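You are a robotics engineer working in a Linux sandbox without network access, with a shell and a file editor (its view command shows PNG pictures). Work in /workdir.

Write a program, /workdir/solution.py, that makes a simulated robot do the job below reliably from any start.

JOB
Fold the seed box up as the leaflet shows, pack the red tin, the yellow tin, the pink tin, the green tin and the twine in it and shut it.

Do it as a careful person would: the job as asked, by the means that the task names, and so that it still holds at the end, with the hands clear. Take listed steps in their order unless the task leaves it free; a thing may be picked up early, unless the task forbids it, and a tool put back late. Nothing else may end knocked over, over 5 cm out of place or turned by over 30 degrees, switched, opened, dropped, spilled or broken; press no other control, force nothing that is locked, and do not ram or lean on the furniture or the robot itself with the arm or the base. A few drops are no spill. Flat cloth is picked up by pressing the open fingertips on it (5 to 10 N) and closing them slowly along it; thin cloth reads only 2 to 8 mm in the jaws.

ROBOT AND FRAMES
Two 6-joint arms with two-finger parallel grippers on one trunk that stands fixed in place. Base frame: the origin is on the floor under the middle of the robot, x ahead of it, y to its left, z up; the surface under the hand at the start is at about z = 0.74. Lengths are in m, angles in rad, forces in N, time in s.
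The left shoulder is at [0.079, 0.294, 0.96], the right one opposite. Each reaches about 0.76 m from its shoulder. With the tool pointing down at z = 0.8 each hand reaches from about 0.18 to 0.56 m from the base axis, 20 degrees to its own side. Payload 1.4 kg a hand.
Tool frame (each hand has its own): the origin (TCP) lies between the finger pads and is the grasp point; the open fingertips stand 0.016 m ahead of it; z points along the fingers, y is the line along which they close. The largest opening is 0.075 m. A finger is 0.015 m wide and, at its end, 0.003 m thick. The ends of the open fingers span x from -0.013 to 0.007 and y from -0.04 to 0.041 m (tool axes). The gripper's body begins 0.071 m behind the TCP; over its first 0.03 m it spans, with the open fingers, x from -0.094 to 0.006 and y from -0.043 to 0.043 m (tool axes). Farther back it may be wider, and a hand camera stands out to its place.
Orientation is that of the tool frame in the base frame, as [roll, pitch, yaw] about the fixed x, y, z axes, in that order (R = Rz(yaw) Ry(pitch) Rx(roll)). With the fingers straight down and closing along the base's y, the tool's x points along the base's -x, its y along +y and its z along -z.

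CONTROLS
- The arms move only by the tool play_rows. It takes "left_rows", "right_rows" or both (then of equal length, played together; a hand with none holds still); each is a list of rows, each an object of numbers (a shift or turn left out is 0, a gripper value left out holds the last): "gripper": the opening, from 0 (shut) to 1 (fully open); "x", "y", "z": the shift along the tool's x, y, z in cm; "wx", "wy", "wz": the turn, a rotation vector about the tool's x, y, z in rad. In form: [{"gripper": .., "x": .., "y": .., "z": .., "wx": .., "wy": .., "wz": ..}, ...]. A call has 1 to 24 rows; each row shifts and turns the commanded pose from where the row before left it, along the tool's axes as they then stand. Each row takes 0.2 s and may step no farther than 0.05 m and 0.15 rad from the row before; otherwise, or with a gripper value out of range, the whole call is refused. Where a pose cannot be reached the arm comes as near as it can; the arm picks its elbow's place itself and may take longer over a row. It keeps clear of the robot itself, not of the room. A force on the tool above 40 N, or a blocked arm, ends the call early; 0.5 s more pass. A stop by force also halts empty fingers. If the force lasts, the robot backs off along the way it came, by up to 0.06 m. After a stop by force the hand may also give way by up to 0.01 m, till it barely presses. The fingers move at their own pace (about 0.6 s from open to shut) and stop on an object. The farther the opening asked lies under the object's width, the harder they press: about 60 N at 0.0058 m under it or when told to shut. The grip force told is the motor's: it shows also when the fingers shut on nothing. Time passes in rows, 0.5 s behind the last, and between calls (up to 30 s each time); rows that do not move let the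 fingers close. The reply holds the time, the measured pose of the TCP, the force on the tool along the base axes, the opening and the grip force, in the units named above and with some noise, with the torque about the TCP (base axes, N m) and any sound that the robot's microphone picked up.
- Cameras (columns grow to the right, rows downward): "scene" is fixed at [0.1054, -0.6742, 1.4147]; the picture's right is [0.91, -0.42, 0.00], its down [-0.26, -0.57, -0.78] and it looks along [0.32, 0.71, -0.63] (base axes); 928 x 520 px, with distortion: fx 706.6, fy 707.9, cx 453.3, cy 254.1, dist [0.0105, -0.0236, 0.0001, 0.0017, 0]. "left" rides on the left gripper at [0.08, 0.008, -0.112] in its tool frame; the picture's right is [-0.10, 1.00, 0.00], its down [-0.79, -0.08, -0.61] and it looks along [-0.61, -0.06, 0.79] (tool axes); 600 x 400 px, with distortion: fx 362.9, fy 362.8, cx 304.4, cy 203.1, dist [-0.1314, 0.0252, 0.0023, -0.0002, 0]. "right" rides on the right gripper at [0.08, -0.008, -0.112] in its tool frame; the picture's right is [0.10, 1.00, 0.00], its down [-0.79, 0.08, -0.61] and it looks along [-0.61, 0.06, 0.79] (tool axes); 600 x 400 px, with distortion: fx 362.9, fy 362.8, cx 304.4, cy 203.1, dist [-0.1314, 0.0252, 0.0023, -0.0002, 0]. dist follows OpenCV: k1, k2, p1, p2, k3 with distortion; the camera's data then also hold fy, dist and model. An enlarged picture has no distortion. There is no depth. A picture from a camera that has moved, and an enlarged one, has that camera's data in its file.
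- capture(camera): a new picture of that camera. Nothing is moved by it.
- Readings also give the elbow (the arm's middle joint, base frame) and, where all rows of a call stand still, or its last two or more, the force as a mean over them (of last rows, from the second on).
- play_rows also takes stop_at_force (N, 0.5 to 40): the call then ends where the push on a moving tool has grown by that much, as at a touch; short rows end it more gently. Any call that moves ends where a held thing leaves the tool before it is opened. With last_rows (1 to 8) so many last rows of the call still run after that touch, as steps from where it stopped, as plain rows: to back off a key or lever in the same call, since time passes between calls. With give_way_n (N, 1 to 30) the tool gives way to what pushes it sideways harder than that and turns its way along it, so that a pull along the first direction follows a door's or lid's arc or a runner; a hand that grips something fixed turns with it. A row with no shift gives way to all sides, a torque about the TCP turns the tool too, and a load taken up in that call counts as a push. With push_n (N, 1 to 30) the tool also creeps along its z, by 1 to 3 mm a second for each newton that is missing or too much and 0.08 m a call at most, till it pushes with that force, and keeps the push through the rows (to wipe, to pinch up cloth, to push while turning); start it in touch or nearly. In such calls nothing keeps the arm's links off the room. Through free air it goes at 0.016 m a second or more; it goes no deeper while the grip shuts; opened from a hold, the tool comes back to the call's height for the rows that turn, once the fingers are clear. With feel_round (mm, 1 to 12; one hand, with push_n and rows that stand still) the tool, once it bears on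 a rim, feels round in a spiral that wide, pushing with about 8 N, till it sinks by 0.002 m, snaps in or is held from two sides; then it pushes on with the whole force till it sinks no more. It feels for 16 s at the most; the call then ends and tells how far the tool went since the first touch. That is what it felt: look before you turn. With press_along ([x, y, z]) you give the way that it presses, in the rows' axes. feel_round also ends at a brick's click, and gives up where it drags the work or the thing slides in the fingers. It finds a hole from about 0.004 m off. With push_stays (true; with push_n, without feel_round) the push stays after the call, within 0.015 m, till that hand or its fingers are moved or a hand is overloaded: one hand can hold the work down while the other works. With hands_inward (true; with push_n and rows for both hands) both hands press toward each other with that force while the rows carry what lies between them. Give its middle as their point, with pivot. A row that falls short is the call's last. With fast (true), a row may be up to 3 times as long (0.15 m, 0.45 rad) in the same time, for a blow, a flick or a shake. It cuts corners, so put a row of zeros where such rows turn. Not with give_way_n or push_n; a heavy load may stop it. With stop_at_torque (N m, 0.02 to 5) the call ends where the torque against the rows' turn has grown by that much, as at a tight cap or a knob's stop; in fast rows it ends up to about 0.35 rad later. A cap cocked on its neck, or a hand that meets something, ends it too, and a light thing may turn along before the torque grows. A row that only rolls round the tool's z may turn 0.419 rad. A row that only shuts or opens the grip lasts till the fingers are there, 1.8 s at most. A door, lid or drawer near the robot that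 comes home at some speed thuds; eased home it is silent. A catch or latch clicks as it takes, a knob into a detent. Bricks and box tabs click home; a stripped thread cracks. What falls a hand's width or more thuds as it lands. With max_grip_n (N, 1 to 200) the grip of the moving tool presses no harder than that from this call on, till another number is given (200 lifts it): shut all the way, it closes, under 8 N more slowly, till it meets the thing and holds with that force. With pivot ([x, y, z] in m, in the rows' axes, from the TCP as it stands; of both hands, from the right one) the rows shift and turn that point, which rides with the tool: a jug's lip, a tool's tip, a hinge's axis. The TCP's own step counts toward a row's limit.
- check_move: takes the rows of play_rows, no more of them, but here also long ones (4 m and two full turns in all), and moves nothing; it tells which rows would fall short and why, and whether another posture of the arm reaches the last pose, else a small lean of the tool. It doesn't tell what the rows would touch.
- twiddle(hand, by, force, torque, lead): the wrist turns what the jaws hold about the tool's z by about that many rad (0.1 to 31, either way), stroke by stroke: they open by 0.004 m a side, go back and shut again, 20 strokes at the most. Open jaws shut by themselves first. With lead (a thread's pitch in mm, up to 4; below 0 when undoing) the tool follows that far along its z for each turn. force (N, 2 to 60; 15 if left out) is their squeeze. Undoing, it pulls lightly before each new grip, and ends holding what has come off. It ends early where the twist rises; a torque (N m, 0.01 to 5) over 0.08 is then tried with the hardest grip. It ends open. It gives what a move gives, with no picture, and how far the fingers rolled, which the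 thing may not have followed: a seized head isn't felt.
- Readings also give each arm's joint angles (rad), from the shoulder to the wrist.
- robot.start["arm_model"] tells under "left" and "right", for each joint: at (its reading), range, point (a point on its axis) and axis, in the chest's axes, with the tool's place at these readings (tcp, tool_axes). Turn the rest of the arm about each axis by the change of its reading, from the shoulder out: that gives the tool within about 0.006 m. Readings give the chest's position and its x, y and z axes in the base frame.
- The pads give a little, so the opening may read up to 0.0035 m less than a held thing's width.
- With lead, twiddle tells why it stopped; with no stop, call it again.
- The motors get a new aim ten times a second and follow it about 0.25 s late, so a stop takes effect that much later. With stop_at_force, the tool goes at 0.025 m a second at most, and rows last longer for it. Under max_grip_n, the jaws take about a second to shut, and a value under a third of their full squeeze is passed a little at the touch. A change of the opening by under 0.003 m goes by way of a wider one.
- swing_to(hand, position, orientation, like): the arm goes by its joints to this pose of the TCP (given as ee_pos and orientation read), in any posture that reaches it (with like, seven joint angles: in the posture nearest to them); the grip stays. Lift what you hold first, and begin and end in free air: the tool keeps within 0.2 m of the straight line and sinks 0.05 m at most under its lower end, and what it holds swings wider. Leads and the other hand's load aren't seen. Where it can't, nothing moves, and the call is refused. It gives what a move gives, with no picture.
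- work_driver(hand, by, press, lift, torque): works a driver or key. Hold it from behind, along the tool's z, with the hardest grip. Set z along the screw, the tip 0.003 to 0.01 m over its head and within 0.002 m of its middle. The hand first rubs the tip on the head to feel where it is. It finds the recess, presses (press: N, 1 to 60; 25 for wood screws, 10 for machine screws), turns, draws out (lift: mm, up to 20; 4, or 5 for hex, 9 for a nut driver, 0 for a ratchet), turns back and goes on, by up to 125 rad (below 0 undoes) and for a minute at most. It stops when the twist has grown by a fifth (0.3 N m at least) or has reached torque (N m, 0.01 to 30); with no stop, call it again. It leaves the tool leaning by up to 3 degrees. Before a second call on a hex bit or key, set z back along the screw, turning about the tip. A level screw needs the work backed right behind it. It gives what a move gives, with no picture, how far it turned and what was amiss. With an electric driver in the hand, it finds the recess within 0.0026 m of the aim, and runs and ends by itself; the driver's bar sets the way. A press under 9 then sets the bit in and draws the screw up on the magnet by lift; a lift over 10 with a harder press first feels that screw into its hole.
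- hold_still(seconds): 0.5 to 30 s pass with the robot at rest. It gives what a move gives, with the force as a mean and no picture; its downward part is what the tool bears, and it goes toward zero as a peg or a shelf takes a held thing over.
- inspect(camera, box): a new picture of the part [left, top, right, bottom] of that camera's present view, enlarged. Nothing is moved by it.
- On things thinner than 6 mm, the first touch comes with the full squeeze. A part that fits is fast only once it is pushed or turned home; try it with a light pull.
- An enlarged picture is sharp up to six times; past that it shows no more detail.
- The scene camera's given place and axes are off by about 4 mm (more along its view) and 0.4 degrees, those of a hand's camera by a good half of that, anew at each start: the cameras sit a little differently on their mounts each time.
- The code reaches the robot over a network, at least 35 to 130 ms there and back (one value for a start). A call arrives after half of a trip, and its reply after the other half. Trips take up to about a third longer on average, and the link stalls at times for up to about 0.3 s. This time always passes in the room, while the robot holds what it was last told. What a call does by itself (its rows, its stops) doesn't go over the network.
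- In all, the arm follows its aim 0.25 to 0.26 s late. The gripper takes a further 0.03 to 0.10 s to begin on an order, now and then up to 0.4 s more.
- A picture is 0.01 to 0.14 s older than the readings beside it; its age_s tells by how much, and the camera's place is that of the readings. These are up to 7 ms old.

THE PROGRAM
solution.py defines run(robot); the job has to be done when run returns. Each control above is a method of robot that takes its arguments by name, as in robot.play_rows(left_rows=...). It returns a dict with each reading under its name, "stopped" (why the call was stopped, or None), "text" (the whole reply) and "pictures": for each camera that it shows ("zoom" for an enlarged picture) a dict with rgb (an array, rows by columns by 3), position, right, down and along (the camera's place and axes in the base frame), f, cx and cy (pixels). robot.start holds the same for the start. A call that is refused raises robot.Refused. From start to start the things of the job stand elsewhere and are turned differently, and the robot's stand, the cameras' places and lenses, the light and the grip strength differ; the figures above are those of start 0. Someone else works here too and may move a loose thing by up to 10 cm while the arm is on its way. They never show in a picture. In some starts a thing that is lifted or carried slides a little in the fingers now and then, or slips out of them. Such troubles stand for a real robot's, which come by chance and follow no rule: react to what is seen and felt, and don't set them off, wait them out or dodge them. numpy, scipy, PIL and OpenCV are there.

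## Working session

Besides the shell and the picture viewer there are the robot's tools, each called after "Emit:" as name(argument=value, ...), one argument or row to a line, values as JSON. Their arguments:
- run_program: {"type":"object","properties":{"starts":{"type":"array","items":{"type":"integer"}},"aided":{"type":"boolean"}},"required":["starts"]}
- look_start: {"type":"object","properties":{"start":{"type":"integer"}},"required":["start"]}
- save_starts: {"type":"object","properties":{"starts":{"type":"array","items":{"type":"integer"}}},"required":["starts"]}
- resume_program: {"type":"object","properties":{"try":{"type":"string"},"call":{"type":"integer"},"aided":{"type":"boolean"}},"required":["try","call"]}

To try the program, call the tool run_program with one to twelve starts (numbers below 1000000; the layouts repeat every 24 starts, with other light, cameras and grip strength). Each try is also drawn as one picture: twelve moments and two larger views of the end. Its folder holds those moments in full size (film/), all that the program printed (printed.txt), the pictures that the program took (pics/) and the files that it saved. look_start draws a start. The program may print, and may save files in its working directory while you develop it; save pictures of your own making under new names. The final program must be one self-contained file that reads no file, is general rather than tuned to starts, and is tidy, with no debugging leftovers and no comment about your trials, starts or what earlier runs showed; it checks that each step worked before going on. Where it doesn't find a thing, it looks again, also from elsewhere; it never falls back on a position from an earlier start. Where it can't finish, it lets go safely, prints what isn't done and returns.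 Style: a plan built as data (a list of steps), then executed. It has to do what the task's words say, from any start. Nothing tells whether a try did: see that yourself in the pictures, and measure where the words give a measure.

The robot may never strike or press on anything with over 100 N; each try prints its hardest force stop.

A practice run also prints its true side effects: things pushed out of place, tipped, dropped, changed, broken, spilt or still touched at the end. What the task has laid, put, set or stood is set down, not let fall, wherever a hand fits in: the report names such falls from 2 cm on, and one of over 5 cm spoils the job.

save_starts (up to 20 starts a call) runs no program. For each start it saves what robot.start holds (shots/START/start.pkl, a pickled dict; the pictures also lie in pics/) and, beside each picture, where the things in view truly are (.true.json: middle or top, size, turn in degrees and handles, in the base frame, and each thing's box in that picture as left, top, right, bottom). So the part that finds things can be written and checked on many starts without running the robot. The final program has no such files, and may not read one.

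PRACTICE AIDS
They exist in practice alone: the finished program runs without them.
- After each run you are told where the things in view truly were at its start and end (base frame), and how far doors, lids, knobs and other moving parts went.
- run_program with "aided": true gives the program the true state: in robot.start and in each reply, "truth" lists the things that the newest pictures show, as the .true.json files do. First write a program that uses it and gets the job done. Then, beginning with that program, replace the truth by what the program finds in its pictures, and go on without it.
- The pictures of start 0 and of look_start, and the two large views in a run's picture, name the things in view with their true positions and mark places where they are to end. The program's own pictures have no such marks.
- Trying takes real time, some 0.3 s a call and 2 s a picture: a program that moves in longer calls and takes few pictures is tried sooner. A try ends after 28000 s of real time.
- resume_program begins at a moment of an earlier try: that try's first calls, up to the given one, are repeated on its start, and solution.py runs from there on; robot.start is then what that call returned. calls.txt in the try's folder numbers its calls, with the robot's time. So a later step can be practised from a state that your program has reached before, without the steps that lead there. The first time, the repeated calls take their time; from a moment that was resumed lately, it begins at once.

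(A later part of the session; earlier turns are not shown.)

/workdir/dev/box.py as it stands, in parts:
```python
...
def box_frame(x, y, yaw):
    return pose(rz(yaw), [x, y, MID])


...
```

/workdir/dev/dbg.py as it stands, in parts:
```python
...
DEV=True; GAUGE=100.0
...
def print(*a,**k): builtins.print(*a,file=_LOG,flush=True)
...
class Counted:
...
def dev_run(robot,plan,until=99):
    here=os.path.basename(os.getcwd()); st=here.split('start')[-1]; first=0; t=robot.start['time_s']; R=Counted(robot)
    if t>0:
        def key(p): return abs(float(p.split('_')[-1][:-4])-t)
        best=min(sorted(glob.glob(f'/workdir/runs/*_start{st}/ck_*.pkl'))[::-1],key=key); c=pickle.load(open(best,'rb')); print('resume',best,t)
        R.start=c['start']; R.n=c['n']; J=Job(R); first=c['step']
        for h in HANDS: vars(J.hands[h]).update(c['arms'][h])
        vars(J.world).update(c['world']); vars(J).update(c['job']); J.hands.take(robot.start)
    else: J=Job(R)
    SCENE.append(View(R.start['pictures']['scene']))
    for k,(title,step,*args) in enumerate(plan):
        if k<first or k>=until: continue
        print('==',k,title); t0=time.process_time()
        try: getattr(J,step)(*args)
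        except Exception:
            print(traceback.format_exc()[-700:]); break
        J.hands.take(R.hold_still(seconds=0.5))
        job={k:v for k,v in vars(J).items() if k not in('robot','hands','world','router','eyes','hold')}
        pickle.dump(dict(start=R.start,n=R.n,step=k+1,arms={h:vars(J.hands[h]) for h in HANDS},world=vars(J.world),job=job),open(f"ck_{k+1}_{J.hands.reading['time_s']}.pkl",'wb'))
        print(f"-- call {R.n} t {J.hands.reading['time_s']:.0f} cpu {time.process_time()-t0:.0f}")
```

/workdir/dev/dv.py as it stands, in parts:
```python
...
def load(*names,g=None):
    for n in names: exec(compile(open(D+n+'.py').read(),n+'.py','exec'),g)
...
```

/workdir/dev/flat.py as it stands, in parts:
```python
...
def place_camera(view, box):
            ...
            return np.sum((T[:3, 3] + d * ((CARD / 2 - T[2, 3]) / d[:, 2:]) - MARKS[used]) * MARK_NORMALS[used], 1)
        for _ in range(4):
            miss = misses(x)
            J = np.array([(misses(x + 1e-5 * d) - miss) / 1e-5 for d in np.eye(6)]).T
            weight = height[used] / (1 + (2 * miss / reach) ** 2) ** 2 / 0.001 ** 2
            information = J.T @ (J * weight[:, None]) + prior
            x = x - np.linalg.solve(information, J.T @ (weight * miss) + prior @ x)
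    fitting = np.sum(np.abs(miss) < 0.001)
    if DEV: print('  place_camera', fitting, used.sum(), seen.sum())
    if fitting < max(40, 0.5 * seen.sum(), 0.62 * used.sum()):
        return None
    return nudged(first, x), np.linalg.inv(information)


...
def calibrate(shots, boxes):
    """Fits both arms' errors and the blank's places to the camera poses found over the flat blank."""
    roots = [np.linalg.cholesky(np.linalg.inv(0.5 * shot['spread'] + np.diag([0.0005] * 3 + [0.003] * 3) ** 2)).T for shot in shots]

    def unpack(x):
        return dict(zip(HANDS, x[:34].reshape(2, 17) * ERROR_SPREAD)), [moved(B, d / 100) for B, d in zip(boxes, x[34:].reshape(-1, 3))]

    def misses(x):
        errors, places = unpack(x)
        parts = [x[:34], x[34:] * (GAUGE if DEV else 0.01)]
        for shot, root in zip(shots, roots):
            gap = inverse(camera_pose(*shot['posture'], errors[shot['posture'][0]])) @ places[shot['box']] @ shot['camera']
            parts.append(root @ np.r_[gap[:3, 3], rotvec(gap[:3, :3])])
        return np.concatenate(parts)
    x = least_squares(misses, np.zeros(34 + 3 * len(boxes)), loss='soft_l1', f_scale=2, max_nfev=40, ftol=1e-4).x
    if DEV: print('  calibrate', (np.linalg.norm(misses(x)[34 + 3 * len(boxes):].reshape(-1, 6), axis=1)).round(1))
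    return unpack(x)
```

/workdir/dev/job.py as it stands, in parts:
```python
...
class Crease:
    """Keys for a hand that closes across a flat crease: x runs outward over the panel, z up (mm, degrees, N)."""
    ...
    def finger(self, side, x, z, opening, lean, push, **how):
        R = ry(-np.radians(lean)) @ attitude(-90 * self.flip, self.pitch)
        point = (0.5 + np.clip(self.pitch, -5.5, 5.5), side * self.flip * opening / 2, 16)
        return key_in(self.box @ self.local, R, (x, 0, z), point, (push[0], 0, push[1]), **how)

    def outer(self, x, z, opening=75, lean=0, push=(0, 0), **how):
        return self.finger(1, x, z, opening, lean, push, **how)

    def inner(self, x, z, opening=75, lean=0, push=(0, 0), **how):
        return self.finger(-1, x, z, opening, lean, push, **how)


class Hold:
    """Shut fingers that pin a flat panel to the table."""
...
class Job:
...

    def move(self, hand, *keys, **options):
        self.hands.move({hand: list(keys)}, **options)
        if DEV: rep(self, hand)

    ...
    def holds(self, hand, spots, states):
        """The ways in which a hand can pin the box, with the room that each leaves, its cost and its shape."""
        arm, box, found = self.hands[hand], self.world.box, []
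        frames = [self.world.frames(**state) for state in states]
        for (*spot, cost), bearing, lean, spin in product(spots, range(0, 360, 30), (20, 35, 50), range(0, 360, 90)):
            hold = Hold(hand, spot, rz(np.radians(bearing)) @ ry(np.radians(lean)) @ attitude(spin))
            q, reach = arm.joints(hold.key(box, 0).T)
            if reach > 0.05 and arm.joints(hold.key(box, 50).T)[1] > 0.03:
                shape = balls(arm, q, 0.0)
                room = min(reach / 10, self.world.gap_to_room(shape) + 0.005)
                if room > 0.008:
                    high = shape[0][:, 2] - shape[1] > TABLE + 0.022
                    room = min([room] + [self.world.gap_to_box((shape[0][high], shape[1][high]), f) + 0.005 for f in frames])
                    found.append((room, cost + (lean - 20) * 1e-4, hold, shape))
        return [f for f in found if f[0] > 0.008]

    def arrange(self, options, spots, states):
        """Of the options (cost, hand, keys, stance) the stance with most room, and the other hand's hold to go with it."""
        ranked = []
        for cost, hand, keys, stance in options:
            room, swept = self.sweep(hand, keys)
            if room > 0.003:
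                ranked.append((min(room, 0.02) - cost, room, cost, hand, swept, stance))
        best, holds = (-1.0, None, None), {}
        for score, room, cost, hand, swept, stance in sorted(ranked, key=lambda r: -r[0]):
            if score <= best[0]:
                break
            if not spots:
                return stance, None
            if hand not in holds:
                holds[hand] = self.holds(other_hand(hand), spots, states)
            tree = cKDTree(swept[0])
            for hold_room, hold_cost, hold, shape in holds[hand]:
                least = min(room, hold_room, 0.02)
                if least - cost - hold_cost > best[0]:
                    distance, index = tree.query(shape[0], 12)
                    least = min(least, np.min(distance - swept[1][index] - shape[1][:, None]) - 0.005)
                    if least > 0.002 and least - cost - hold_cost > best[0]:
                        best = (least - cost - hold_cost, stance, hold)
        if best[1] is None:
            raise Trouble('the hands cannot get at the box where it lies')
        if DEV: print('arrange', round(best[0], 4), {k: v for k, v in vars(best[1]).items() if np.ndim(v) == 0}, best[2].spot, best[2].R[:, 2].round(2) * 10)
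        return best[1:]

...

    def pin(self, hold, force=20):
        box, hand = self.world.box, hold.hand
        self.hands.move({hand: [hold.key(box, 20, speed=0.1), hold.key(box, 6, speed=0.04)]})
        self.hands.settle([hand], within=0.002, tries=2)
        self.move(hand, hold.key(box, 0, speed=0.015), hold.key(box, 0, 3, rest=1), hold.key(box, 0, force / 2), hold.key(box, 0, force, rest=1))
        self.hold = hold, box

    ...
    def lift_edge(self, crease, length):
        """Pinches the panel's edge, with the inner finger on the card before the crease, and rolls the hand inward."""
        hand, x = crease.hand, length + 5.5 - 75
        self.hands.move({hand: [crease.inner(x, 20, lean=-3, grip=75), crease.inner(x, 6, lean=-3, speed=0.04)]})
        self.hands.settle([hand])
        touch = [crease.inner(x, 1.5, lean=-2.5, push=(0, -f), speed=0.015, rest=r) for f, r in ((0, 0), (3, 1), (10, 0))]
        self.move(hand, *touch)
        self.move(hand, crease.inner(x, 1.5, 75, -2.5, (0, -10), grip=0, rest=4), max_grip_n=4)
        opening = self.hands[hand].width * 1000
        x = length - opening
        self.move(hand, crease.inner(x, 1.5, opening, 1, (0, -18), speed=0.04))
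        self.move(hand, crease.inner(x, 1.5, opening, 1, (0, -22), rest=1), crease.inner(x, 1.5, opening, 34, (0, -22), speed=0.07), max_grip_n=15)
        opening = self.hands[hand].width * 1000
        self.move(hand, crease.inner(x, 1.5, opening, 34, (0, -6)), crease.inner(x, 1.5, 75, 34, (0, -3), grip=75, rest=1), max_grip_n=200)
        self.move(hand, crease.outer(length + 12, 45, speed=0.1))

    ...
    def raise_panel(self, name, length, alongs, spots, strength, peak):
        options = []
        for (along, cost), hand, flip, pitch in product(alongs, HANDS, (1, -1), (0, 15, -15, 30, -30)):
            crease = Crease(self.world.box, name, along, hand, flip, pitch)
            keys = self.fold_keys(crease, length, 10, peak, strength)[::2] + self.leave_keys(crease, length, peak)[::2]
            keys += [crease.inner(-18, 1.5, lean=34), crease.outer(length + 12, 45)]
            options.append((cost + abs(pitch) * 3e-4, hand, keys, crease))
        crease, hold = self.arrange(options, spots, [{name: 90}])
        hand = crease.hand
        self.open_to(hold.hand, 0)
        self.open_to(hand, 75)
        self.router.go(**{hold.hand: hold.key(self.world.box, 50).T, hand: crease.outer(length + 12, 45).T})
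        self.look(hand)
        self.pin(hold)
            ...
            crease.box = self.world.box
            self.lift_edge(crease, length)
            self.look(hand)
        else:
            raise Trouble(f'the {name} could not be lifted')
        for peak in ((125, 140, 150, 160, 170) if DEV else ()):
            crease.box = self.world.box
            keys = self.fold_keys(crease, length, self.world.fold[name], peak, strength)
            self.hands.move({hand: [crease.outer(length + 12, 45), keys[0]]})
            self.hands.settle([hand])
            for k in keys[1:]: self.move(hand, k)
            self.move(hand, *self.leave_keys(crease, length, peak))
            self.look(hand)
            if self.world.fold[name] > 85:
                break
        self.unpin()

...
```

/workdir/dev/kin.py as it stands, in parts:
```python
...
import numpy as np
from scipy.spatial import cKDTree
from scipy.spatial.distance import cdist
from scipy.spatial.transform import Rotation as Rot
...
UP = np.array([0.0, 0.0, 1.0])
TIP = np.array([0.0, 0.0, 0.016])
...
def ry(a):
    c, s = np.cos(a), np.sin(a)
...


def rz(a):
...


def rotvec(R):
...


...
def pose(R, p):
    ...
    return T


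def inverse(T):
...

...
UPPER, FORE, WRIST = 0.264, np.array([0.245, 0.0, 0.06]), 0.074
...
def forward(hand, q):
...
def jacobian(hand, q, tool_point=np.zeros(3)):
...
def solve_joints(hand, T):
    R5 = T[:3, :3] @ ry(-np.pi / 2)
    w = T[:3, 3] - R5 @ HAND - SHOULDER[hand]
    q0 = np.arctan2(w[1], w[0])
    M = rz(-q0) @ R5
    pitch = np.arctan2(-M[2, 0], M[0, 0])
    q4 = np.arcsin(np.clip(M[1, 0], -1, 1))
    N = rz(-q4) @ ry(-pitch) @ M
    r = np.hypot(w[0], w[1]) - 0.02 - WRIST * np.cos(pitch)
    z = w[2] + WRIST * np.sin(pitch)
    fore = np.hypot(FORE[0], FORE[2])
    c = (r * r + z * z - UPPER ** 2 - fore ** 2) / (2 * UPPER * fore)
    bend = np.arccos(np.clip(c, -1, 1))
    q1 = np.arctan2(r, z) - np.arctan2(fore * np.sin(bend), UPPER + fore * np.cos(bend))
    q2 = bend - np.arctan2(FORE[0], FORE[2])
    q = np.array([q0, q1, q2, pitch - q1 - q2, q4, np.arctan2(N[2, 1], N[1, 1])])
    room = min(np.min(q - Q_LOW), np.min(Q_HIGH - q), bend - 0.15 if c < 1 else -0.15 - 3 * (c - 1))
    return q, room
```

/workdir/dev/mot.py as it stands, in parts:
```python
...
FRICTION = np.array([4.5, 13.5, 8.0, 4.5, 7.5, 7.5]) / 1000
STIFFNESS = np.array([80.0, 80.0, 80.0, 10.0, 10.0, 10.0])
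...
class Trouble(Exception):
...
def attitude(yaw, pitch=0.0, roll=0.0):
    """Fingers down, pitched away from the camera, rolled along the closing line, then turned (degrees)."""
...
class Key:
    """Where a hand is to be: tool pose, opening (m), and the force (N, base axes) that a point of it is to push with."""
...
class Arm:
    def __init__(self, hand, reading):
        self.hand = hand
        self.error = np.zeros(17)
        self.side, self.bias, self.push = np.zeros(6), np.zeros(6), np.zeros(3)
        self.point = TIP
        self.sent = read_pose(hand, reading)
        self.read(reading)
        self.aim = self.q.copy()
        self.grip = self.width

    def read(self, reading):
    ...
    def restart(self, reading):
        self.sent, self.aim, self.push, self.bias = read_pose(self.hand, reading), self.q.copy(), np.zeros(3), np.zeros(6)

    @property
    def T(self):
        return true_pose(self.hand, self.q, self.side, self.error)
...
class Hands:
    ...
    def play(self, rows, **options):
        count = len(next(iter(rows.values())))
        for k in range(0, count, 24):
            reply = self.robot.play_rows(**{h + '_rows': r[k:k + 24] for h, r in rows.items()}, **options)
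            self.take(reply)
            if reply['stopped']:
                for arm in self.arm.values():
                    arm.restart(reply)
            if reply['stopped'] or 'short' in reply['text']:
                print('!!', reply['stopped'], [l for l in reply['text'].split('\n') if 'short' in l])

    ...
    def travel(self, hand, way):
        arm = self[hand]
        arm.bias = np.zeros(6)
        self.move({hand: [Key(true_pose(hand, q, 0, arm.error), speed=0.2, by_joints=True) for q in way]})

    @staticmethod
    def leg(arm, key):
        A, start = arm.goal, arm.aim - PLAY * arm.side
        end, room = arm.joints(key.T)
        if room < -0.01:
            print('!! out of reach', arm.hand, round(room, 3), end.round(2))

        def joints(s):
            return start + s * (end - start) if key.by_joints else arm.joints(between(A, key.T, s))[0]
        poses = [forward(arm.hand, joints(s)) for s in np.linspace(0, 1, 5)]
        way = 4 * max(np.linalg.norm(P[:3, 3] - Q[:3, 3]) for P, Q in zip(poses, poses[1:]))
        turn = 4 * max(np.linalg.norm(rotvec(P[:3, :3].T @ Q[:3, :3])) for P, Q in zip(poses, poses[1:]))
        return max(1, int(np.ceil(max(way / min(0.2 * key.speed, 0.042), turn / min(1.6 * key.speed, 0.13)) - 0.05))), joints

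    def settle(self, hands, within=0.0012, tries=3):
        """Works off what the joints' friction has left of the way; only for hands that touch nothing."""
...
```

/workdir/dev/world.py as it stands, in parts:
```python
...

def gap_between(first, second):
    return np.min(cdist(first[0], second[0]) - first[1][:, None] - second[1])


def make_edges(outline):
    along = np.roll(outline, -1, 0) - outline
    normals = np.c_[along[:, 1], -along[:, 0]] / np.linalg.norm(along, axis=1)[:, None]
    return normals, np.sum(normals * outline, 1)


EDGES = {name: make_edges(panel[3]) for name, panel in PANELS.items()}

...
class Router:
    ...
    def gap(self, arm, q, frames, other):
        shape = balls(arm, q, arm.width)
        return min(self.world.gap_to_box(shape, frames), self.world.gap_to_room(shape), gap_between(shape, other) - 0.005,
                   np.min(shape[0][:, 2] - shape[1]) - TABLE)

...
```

```bash
cd /workdir/dev; python3 - <<'E'
def sub(f,*pairs):
    s=open(f).read()
    for a,b in zip(pairs[::2],pairs[1::2]):
        assert a in s,(f,a); s=s.replace(a,b)
    open(f,'w').write(s)
open('sub.py','w').write('''def sub(f,*pairs):
    f='/workdir/dev/'+f; s=open(f).read()
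    for a,b in zip(pairs[::2],pairs[1::2]):
        assert a in s,(f,a); s=s.replace(a,b)
    open(f,'w').write(s)
def swap(f,start,end,new):
    f='/workdir/dev/'+f; s=open(f).read(); i=s.index(start); j=len(s) if end is None else s.index(end,i+1)
    open(f,'w').write(s[:i]+new+s[j:])
''')
from sub import *
sub('kin.py',"bend - 0.15 if c < 1 else -0.15 - 3 * (c - 1))","8 * (UPPER + fore - np.hypot(r, z)) - 0.05)")
swap('mot.py','            if reply[\'stopped\']:\n','    def move(','''            if reply['stopped'] or 'short by' in reply['text']:
                for arm in self.arm.values():
                    arm.restart(reply)
                raise Trouble(reply['stopped'] or [line for line in reply['text'].split('\\n') if 'short by' in line][0])

''')
sub('mot.py',"np.zeros(3), np.zeros(6)\n\n    @property","np.zeros(3), np.zeros(6)\n        self.in_doubt = True\n\n    @property",
"        self.point = TIP\n","        self.point, self.in_doubt = TIP, False\n",
"            print('!! out of reach', arm.hand, round(room, 3), end.round(2))","            raise Trouble(f'a pose is out of the {arm.hand} arm\\'s reach')",
"by_joints=True) for q in way]})\n","""by_joints=True) for q in way]})
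        if arm.in_doubt:
            arm.sent, arm.in_doubt = forward(hand, arm.q + FRICTION * arm.side), False
            self.move({hand: [Key(arm.goal, rest=1)]})
""")
swap('world.py','def gap_between(','def make_edges','''def gap_between(first, second):
    return np.min(cdist(first[0], second[0]) - first[1][:, None] - second[1])


def gap_between_arms(first, second):
    """The room between two arms, less the distance that the robot itself keeps round its links."""
    links = first[1][:, None] > 0.035, second[1] > 0.035
    return np.min(cdist(first[0], second[0]) - first[1][:, None] - second[1] - np.where(links[0] | links[1], 0.05, 0.005))


''')
sub('world.py',"gap_between(shape, other) - 0.005","gap_between_arms(shape, other)")
sub('job.py','''            tree = cKDTree(swept[0])
''','','''                    distance, index = tree.query(shape[0], 12)
                    least = min(least, np.min(distance - swept[1][index] - shape[1][:, None]) - 0.005)
''','''                    least = min(least, gap_between_arms(shape, swept))
''',"for hold_room, hold_cost, hold, shape in holds[hand]:","for hold_room, hold_cost, hold, shape in sorted(holds[hand], key=lambda h: h[1]):",
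"(lean - 20) * 1e-4","abs(lean - 30) * 1e-4","(20, 35, 50)","(20, 35, 48)",
"    def inner(self","    def middle(self, x, z, opening=75, lean=0, push=(0, 0), **how):\n        return self.finger(0, x, z, opening, lean, push, **how)\n\n    def inner(self")
sub('kin.py',"from scipy.spatial import cKDTree\n","")
swap('job.py',"        touch = [crease.inner","        self.move(hand, crease.outer(length + 12, 45, speed","""        touch = [crease.middle(x + 37.5, 0, lean=-2.5, push=(0, -f), speed=0.015, rest=r) for f, r in ((0, 0), (3, 1), (10, 0))]
        self.move(hand, *touch)
        self.move(hand, crease.middle(x + 35, 0, 70, -2.5, (0, -10), grip=0, rest=4), max_grip_n=4)
        opening = self.hands[hand].width * 1000
        x = length - opening
        self.move(hand, crease.inner(x, 1.5, opening, -1, (0, -20), speed=0.04))
        self.move(hand, crease.inner(x, 1.5, opening, -1, (0, -20), rest=1), crease.inner(x, 1.5, opening, 28, (0, -20), speed=0.07), max_grip_n=15)
        opening = self.hands[hand].width * 1000
        self.move(hand, crease.inner(x, 1.5, opening, 28, (0, -6)), crease.inner(x, 1.5, 75, 28, (0, -3), grip=75, rest=1), max_grip_n=200)
""")
sub('job.py',"crease.inner(-18, 1.5, lean=34)","crease.inner(-18, 1.5, lean=28)",
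"            self.hands.move({hand: [crease.outer(length + 12, 45), keys[0]]})\n            self.hands.settle([hand])\n","            self.descend(hand, keys[0], crease.outer(length + 12, 45))\n",
"    def pin(self","""    def descend(self, hand, key, *before):
        \"\"\"Comes down to a key, slowly at the end and with the joints' friction worked off just above it.\"\"\"
        def above(height, speed):
            return Key(pose(key.T[:3, :3], key.T[:3, 3] + height * UP), key.grip, point=key.point, speed=speed)
        self.hands.move({hand: [*before, above(0.02, 0.12), above(0.006, 0.04)]})
        self.hands.settle([hand])
        self.move(hand, above(0, 0.015))

    def pin(self""")
sub('flat.py',"max_nfev=40, ftol=1e-4","max_nfev=8","    if DEV: print('  place_camera', fitting, used.sum(), seen.sum())\n","")
sub('dbg.py',"print(traceback.format_exc()[-700:]); break","e=traceback.format_exc(); print(e[-700:] if 'Trouble:' not in e else e.split('Trouble:')[-1]); break")
E
cat > lg <<'E'
#!/bin/bash
# lg RUN starts...
r=$1; shift; for s in "$@"; do echo "## $s"; cat /workdir/runs/${r}_start$s/log.txt | cut -c1-230 | head -${N:-90}; done
E
./mk d1 && python3 fake.py 5 4 9 1 | grep -v "^==\|^-- call 1 "
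```

```text
#### start 5
arrange 0.0162 {'hand': 'left', 'flip': -1, 'pitch': 0} [10, -60] [ 5.   2.9 -8.2]
-- call 97 t 106 cpu 1
#### start 4
arrange 0.0169 {'hand': 'left', 'flip': -1, 'pitch': 0} [10, -100] [ 5.   2.9 -8.2]
-- call 98 t 107 cpu 1
#### start 9
arrange 0.0169 {'hand': 'left', 'flip': -1, 'pitch': 0} [10, -100] [ 2.9  5.  -8.2]
-- call 97 t 107 cpu 1
#### start 1
arrange 0.017 {'hand': 'left', 'flip': -1, 'pitch': 0} [10, -60] [ 2.9  5.  -8.2]
-- call 99 t 109 cpu 4
```

Emit:
resume_program(
  try="013_start5",
  call=42,
  aided=true,
)

```text
start 5: the program ran to its end; ended at 123 s after 26 calls; force stops 0; side effects: none; picture: runs/015_start5/film.png
truly, at the start (base frame, m): seed box middle [0.358, 0.067, 0.741], turned 172.0 degrees; red tin middle [0.574, -0.141, 0.755], turned 143.0 degrees; seed box inside top [0.357, 0.065, 0.743], turned 172.0 degrees; yellow tin middle [0.582, -0.076, 0.755], turned 160.0 degrees; pink tin middle [0.59, -0.01, 0.755], turned 177.0 degrees; green tin middle [0.598, 0.055, 0.755], turned -166.0 degrees; twine middle [0.606, 0.121, 0.756], turned 83.0 degrees; seed box front wall middle [0.371, 0.168, 0.741], turned to -0.0 degrees (shut 90.0, open 0.0); seed box wall top middle [0.375, 0.197, 0.741], turned to -0.0 degrees (shut 90.0, open 0.0); seed box inner wall middle [0.379, 0.225, 0.741], turned to -0.0 degrees (shut 90.0, open 0.0); seed box right front ear middle [0.25, 0.185, 0.741], turned to -0.0 degrees (shut 90.0, open 0.0); red sock middle [0.314, -0.519, 0.767]; seed box left front ear middle [0.492, 0.153, 0.741], turned to -0.0 degrees (shut 90.0, open 0.0); seed box right side middle [0.237, 0.083, 0.741], turned to 0.0 degrees (shut 90.0, open 0.0); dark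 wooden tray middle [0.378, -0.515, 0.76], turned -90.0 degrees; seed box left side middle [0.479, 0.051, 0.741], turned to 0.0 degrees (shut 90.0, open 0.0)
truly, at the end (base frame, m): seed box middle [0.357, 0.068, 0.741], turned 173.0 degrees; red tin middle [0.574, -0.141, 0.755], turned 143.0 degrees; seed box inside top [0.357, 0.066, 0.743], turned 173.0 degrees; yellow tin middle [0.582, -0.076, 0.755], turned 160.0 degrees; pink tin middle [0.59, -0.01, 0.755], turned 177.0 degrees; green tin middle [0.598, 0.055, 0.755], turned -166.0 degrees; twine middle [0.606, 0.121, 0.756], turned 83.0 degrees; seed box left side middle [0.478, 0.053, 0.748], turned to 13.9 degrees (shut 90.0, open 0.0); seed box back wall middle [0.345, -0.033, 0.742], turned to 0.1 degrees (shut 90.0, open 0.0); seed box left front ear middle [0.49, 0.155, 0.748], turned to -0.0 degrees (shut 90.0, open 0.0); seed box left back ear middle [0.465, -0.048, 0.748], turned to 0.1 degrees (shut 90.0, open 0.0); seed box front wall middle [0.37, 0.17, 0.742], turned to 0.1 degrees (shut 90.0, open 0.0); seed box lid middle [0.333, -0.13, 0.742], turned to -0.1 degrees (shut 90.0, open 0.0); seed box right back ear middle [0.224, -0.018, 0.742], turned to 0.1 degrees (shut 90.0, open 0.0); seed box right side middle [0.236, 0.083, 0.742], turned to 0.1 degrees (shut 90.0, open 0.0); seed box wall top middle [0.373, 0.198, 0.742], turned to -0.0 degrees (shut 90.0, open 0.0)
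truly, parts that move: seed box front wall turns from 90 (shut) to 0 (open) degrees: -0 at the start, -0 to 0.1 on the way, 0.1 at the end; seed box wall top turns from 90 (shut) to 0 (open) degrees: -0 at the start, -0 to -0 on the way, -0 at the end; seed box inner wall turns from 90 (shut) to 0 (open) degrees: -0 at the start, -0 to -0 on the way, -0 at the end; seed box right front ear turns from 90 (shut) to 0 (open) degrees: -0 at the start, -0 to -0 on the way, -0 at the end; seed box left front ear turns from 90 (shut) to 0 (open) degrees: -0 at the start, -0 to -0 on the way, -0 at the end; seed box right side turns from 90 (shut) to 0 (open) degrees: 0 at the start, 0 to 0.1 on the way, 0.1 at the end; seed box left side turns from 90 (shut) to 0 (open) degrees: 0 at the start, 0 to 13.9 on the way, 13.9 at the end; seed box right back ear turns from 90 (shut) to 0 (open) degrees: 0 at the start, 0 to 0.1 on the way, 0.1 at the end
```

```bash
cd /workdir; ls runs | tail -2; dev/lg 015 5
```

```text
014_start3
015_start5
## 5
resume /workdir/runs/013_start5/ck_1_80.9.pkl 80.9
== 1 far side
arrange 0.0167 {'hand': 'left', 'flip': -1, 'pitch': 0} [10, -60] [ 5.   2.9 -8.2]
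look box 358 67 -8
[100] R 6 -63 -3 e -4 -3 -4 w0 n 0 0 -19 | 
[104] L 116 31 -2 e 0 1 -2 w75 n 0 0 -9 | 
[106] L 114 31 -2 e 1 1 -2 w66 n 0 0 -9 | 
[107] L 81 31 -2 e 0 1 -4 w63 n 0 0 -19 | FS=2
[110] L 66 34 -9 e -16 4 -11 w36 n 1 0 -18 | 
[112] L 85 31 3 e 3 1 1 w75 n -1 0 -3 | 
[113] L 163 31 43 e 3 1 -2 w75 n -1 0 1 | 
look 
[118] L 115 31 -2 e -1 1 -2 w75 n 0 0 -9 | 
[120] L 113 31 -2 e -1 1 -2 w67 n 0 0 -9 | 
[120] L 78 32 -2 e -2 2 -4 w67 n 0 0 -19 | FS=3
 stopped in row 7 (left hand): the arm was blocked (hand on something outside); the commanded pose is now the measured one
```

```bash
cd /workdir/dev; cat > /tmp/an3.py <<'E'
import sys,re; sys.path.insert(0,'/workdir/dev')
from dv import *
load('box','mot','world','job',g=globals())
np.set_printoptions(precision=2)
def lead(hand,key,point=None):
    q,r=solve_joints(hand,key.T); J=jacobian(hand,q,key.point if point is None else point)[:3]; l=J.T@key.push/STIFFNESS
    D=inverse(key.T)@forward(hand,q+l); print('q',q,'lead',l,'shift',round(np.linalg.norm(D[:3,3]),3),'turn',round(np.linalg.norm(rotvec(D[:3,:3])),3))
B=box_frame(.3577,.0668,np.radians(-7.6))
for flip,N,lean,pt in[(1,24,34,TIP),(1,24,0,TIP),(-1,22,34,None),(-1,20,28,None),(-1,20,20,None),(-1,20,0,None)]:
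    c=Crease(B,'far side',30,'left',flip,0); lead('left',c.inner(-14,1.5,65,lean,(0,-N)),pt)
lead('right',Hold('right',(10,-60),rz(np.radians(210))@ry(np.radians(35))@attitude(0)).key(B,0,20))
E
python3 /tmp/an3.py; grep -h -i "block" /workdir/runs/0*/log.txt | cut -c1-100 | sort | uniq -c; cat old/e6.py | sed -n 8,40p; N=40 ./lg 011 5 10 | cut -c1-150
```

```text
q [-0.69  0.69  0.4  -0.03  0.3   1.1 ] lead [ 0.    0.13  0.08  0.24 -0.19 -0.06] shift 0.15 turn 0.482
q [-0.57  1.06 -0.46  0.97  0.    1.13] lead [ 0.    0.13  0.07 -0.04 -0.1  -0.  ] shift 0.088 turn 0.182
q [-0.47  0.59  0.6  -0.18  0.19 -1.85] lead [0.   0.12 0.07 0.28 0.03 0.05] shift 0.151 turn 0.481
q [-0.45  0.61  0.48  0.01  0.15 -1.86] lead [0.   0.1  0.07 0.2  0.04 0.04] shift 0.125 turn 0.386
q [-0.43  0.67  0.31  0.25  0.1  -1.86] lead [0.   0.1  0.06 0.14 0.06 0.03] shift 0.107 turn 0.315
q [-0.39  0.94 -0.21  0.85 -0.   -1.83] lead [ 0.    0.1   0.05 -0.04  0.1   0.  ] shift 0.07 turn 0.154
q [ 0.97  0.65  0.8  -0.41 -0.32 -2.65] lead [ 0.    0.1   0.06  0.31  0.13 -0.  ] shift 0.142 turn 0.484
      1  stopped in row 7 (left hand): the arm was blocked (hand on something outside); the commanded pose i
      1 !! stopped in row 2 (left hand): the arm was blocked (hand on something outside); the commanded pose
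      1 !! stopped in row 3 (right hand): the arm was blocked (hand on something outside); the commanded pos
      1 !! stopped in row 8 (left hand): the arm was blocked (hand on something outside); the commanded pose
    cs=lambda a:(np.cos(np.radians(a)),np.sin(np.radians(a)))
    def P(d,w,lean=0,f=(0,0),op=60,**k): return K(S*(96.5+d),30,w,-90,0,S*lean,pt=(0,S*op/2,16),f=(S*f[0],0,f[1]),**k)
    def Q(d,w,roll,op,f=0,**k): return K(S*(96.5+d),30,w,-90,0,S*roll,pt=(0,-S*op/2,16),f=(0,0,-f),**k)
    hold=(-30*S,-62); r0=51.5
    H.move({'right':[K(*hold,60,0,0,35,grip=0,by_joints=True),K(*hold,8,0,0,35),K(*hold,1.5,0,0,35,speed=0.03),K(*hold,1.5,0,0,35,f=(0,0,-8),rest=1)],'left':[Q(-18,100,-3,75,grip=0.075,by_joints=True)]})
    for F,N in [(7,15),(11,20),(16,25)]:
        H.move({'left':[Q(-18,20,-3,75),Q(-18,8,-3,75,speed=.04)]}); H.settle(L); rep(H,B,f'F {F} N {N} over',L)
        H.move({'left':[Q(-18,1.5,-2.5,75,f=10,speed=.02,rest=1)]}); rep(H,B,'down',L)
        H.move({'left':[Q(-18,1.5,-2.5,70,f=10,grip=0,rest=4)]},max_grip_n=4); rep(H,B,'pinch',L); print(H.reading['left_finger_force'])
        op=H['left'].width*1000; d=r0-op
        H.move({'left':[Q(d,1.5,1,op,f=N,speed=.04,rest=1)]}); rep(H,B,'load',L)
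        H.move({'left':[Q(d,1.5,1,op,f=N,speed=.04,rest=1)]},max_grip_n=F); rep(H,B,'firm',L);  print(H.reading['left_finger_force'])
        for b in (7,14,21,28,35):
            H.move({'left':[Q(d,1.5,b,op,f=N,speed=.05)]}); rep(H,B,f'roll {b}',L)
            if ang(H,name)<3: break
        snap(H,B,'left')
        H.move({'left':[Q(d,1.5,b,op,f=4,grip=.075,rest=2)]},max_grip_n=200); rep(H,B,'opened',L)
        H.move({'left':[Q(-12,1.5,0,75,f=1)]}); rep(H,B,'back',L); snap(H,B,'left')
        if ang(H,name)>6: break
    else: return
    a0=ang(H,name); h=r0*cs(a0)[1]
    H.move({'left':[P(r0+6,2,op=75),P(r0*cs(a0)[0],2,op=75,f=(-2,0),speed=.03),P(r0*.82,r0*.57-h,op=75,f=(-3,2),speed=.03),P(r0*.64,r0*.77-h,op=75,f=(-2,2),speed=.03)]}); rep(H,B,'50',L)
    def arc(a,r=40):
        c,s=cs(a); return P(r*c+1.5*s,r*s-1.5*c,op=75,speed=.05)
    H.move({'left':[arc(60),arc(75),arc(90)]}); rep(H,B,'90',L); snap(H,B,'left')
    for top in (120,150,170,None):
        H.move({'left':[P(50,38,op=75,speed=.05)]}); rep(H,B,'released',L); 
        H.take(robot.hold_still(seconds=4)); rep(H,B,'4s',L); snap(H,B,'left')
        if top:
            H.move({'left':[P(50,25,op=75,speed=.05)]+[arc(a) for a in range(60,top,15)]+[arc(top)]}); rep(H,B,f'to {top}',L); snap(H,B,'left')
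            if top==170: H.take(robot.hold_still(seconds=6)); rep(H,B,'held',L)
            for a in range(top-20,59,-20): H.move({'left':[arc(a)]}); rep(H,B,f'back {a}',L)
## 5
[9] pinch: L tip [114.8  28.8  -2. ] err [ 1.3 -1.2 -2. ] w 63.4 need [-0.3  0.1 -9.3] | box [0.358, 0.067, 0.741] -8.0 tilt 0 
[12] rolled: L tip [92.9 32.8  4.9] err [-18.    2.8 -14.4] w 38.9 need [  1.9   0.3 -22.5] | box [0.358, 0.067, 0.741] -8.0 tilt 0 FS=12.9 
[14] opened: L tip [113.1  30.7  23.4] err [-2.6  0.7  1. ] w 74.5 need [ 1.8 -0.  -5.7] | box [0.358, 0.067, 0.741] -8.0 tilt 0 FS=12.9 
[16] back: L tip [116.   29.2   2.5] err [-2.1 -0.8 -2.5] w 74.4 need [0.1 0.1 0.7] | box [0.358, 0.067, 0.742] -8.0 tilt 0 FS=12.9 
[19] pinch2: L tip [112.7  27.9  -2.1] err [-2.9 -2.1 -3.6] w 64.1 need [  0.2   0.4 -14. ] | box [0.358, 0.066, 0.741] -8.0 tilt 0 FS=13.7 
[21] roll 12: L tip [111.4  27.3   3.1] err [-8.4 -2.7 -5.1] w 47.6 need [  0.9   0.6 -14.2] | box [0.351, 0.066, 0.741] -7.0 tilt 0 FS=20.3 
[22] roll 24: L tip [107.7  27.3   8.1] err [-2.5 -2.7 -3.1] w 47.4 need [ -0.1   0.5 -14.1] | box [0.351, 0.066, 0.741] -7.0 tilt 0 FS=33.2 
[23] deroll 24: L tip [111.   27.5  11.6] err [ 0.1 -2.5  2.4] w 41.5 need [  0.8   0.3 -13.2] | box [0.351, 0.066, 0.741] -7.0 tilt 0 FS=35.5 
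[25] deroll 16: L tip [115.9  27.9  11.7] err [ 6.4 -2.1  5.7] w 32.5 need [ -0.3   0.1 -13.1] | box [0.351, 0.066, 0.741] -8.0 tilt 0 FS=31.1 
[26] deroll 8: L tip [117.5  26.2  10.3] err [11.2 -3.8  7. ] w 28.2 need [ -0.9   0.3 -13.1] | box [0.351, 0.066, 0.741] -8.0 tilt 0 FS=26.5 
[28] deroll 0: L tip [120.9  25.5   7.8] err [16.1 -4.5  6.3] w 25.0 need [ -1.7   0.3 -12.6] | box [0.35, 0.066, 0.741] -8.0 tilt 0 FS=21.2 
[29] gripped: L tip [118.5  26.8  11.8] err [22.  -3.1 10.3] w 21.5 need [-2.3 -0.  -6.4] | box [0.347, 0.068, 0.741] -8.0 tilt 0 FS=24.4 
[31] regrip: L tip [94.8 34.1 27.9] err [-1.7  4.1 -2.1] w 8.2 need [-0.  -0.6  0.7] | box [0.323, 0.078, 0.741] -7.0 tilt 0 FS=42.0 
!! stopped in row 6 (left hand): the held thing left the tool; the commanded pose is now the measured one []
[34] lean 120: L tip [82.2 33.2 23.9] err [0. 0. 0.] w 0.0 need [0. 0. 0.] | box [0.318, 0.077, 0.741] -7.0 tilt 0 FS=24.5 
   true lean 29.5
!! stopped in row 1 (left hand): the held thing left the tool; the commanded pose is now the measured one []
[35] released: L tip [84.1 32.3 23.8] err [0. 0. 0.] w 0.0 need [0. 0. 0.] | box [0.318, 0.077, 0.741] -7.0 tilt 0 FS=24.5 
[37] regrip: L tip [92.6 31.7 24.6] err [-3.9  1.7 -5.4] w 0.0 need [ 0.1 -0.2  1.7] | box [0.317, 0.077, 0.742] -7.0 tilt 0 FS=18.3 
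[40] lean 135: L tip [64.9 33.3  9. ] err [-10.3   3.3 -12.2] w 0.0 need [ 0.   0.  -0.5] | box [0.317, 0.077, 0.741] -7.0 tilt 0 FS=18.1 NS=0.8 
   true lean 42.0
[42] released: L tip [92.3 32.  21.5] err [-4.3  2.1 -8.5] w 49.4 need [-0.1 -0.3  2.9] | box [0.317, 0.077, 0.741] -7.0 tilt 0 FS=18.2 
[44] regrip: L tip [91.9 32.6 23.5] err [-4.6  2.6 -6.5] w 0.0 need [ 0.1 -0.4  2.1] | box [0.317, 0.077, 0.741] -7.0 tilt 0 FS=18.2 
[46] lean 145: L tip [66.8 32.2  9. ] err [-5.1  2.2 -8.2] w 0.0 need [-0.4 -0.  -1.2] | box [0.317, 0.077, 0.741] -8.0 tilt 0 FS=17.0 NS=0.8 
   true lean 53.2
[49] released: L tip [94.  31.4 21.5] err [-2.5  1.4 -8.5] w 49.8 need [-0.3 -0.3  3. ] | box [0.317, 0.077, 0.741] -8.0 tilt 0 FS=18.2 
[51] regrip: L tip [92.1 32.6 20.9] err [-4.4  2.6 -9.1] w 0.2 need [-0.1 -0.4  3.1] | box [0.317, 0.077, 0.741] -8.0 tilt 0 FS=18.2 
[54] lean 152: L tip [67.  32.3 10.3] err [-3.   2.3 -3.8] w 0.2 need [ 0.8 -0.2 -2.8] | box [0.317, 0.077, 0.741] -8.0 tilt 0 FS=16.4 NS=0.8 
   true lean 61.3
[56] released: L tip [91.7 31.9 21.1] err [-4.9  1.9 -8.9] w 49.8 need [-0.  -0.3  3. ] | box [0.317, 0.077, 0.741] -8.0 tilt 0 FS=18.2 
## 10
[10] pinch: L tip [-118.3   29.    -0.7] err [-4.8 -1.  -0.7] w 62.9 need [  0.7   0.5 -10.6] | box [0.393, 0.125, 0.741] -19.0 tilt 0 NS=0.6 
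[14] rolled: L tip [-107.2   28.9   11.9] err [ 4.  -1.1 -7.2] w 47.6 need [  0.3  -0.2 -21.1] | box [0.395, 0.124, 0.741] -20.0 tilt 0 NS=16.1 
[15] opened: L tip [-123.6   28.1   24.9] err [-7.4 -1.9  2.4] w 74.6 need [ 1.1  0.6 -4.1] | box [0.393, 0.124, 0.741] -19.0 tilt 0 NS=16.1 
[17] back: L tip [-117.7   26.3    5. ] err [ 0.4 -3.7  0. ] w 75.2 need [ 0.2  0.9 -0.4] | box [0.395, 0.123, 0.742] -20.0 tilt 0 NS=16.1 
[20] pinch2: L tip [-116.1   25.9   -0.5] err [-0.6 -4.1 -2. ] w 61.6 need [ -0.1   0.8 -13. ] | box [0.394, 0.123, 0.741] -20.0 tilt 0 NS=15.9 
[21] roll 12: L tip [-112.7   25.9    5.3] err [ 6.  -4.1 -2.6] w 59.0 need [ -0.6   0.5 -12.8] | box [0.394, 0.123, 0.741] -20.0 tilt 0 NS=30.4 
[23] roll 24: L tip [-111.3   25.6   10.1] err [ 4.2 -4.4 -3.4] w 47.5 need [ -0.2   0.8 -13.5] | box [0.4, 0.12, 0.741] -20.0 tilt 0 NS=35.0 
[24] deroll 24: L tip [-112.4   25.7   15. ] err [-1.6 -4.3  5.8] w 35.4 need [ -0.3   1.4 -15.7] | box [0.402, 0.119, 0.741] -20.0 tilt 0 NS=38.4 
[25] deroll 16: L tip [-115.7   25.8   13.3] err [-8.6 -4.2  7.9] w 31.8 need [  0.7   1.8 -17.6] | box [0.402, 0.119, 0.741] -20.0 tilt 0 NS=33.1 
[26] deroll 8: L tip [-117.9   26.    10. ] err [-11.8  -4.    6.7] w 30.6 need [  1.7   2.  -18.8] | box [0.402, 0.119, 0.742] -20.0 tilt 0 NS=26.1 
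[27] deroll 0: L tip [-120.6   25.7    6.6] err [-14.8  -4.3   5.1] w 29.3 need [  3.    2.4 -20.7] | box [0.402, 0.119, 0.742] -20.0 tilt 0 NS=19.1 
[29] gripped: L tip [-119.3   27.1    8.3] err [-22.8  -2.9   6.8] w 28.5 need [  3.9   2.6 -15.8] | box [0.402, 0.119, 0.742] -20.0 tilt 0 NS=20.8 
[30] regrip: L tip [-99.2  28.9  27.7] err [-2.7 -1.1 -2.3] w 0.0 need [0.  0.2 1.7] | box [0.423, 0.116, 0.742] -21.0 tilt 0 NS=18.4 
[32] lean 120: L tip [-74.   24.8  17.1] err [ 7.5 -5.2 -8.9] w 0.0 need [-0.3  0.7  0.3] | box [0.423, 0.116, 0.742] -21.0 tilt 0 NS=18.4 
   true lean -27.9
[34] released: L tip [-94.1  25.8  30.1] err [ 2.4 -4.2  0.1] w 50.2 need [-0.1  0.8 -0. ] | box [0.423, 0.116, 0.742] -21.0 tilt 0 NS=18.4 
[36] regrip: L tip [-96.4  27.   26.7] err [ 0.2 -3.  -3.3] w 0.0 need [-0.5  0.4  3.1] | box [0.426, 0.113, 0.742] -21.0 tilt 0 NS=17.9 
[38] lean 130: L tip [-68.   23.9  13.1] err [ 9.3 -6.  -9.9] w 0.0 need [-0.6  1.  -0.6] | box [0.426, 0.113, 0.742] -21.0 tilt 0 NS=17.9 
   true lean -37.3
[40] released: L tip [-95.5  25.7  31.1] err [ 1.1 -4.3  1.1] w 49.2 need [ 0.3  1.  -1.3] | box [0.426, 0.113, 0.742] -21.0 tilt 0 NS=17.9 
```

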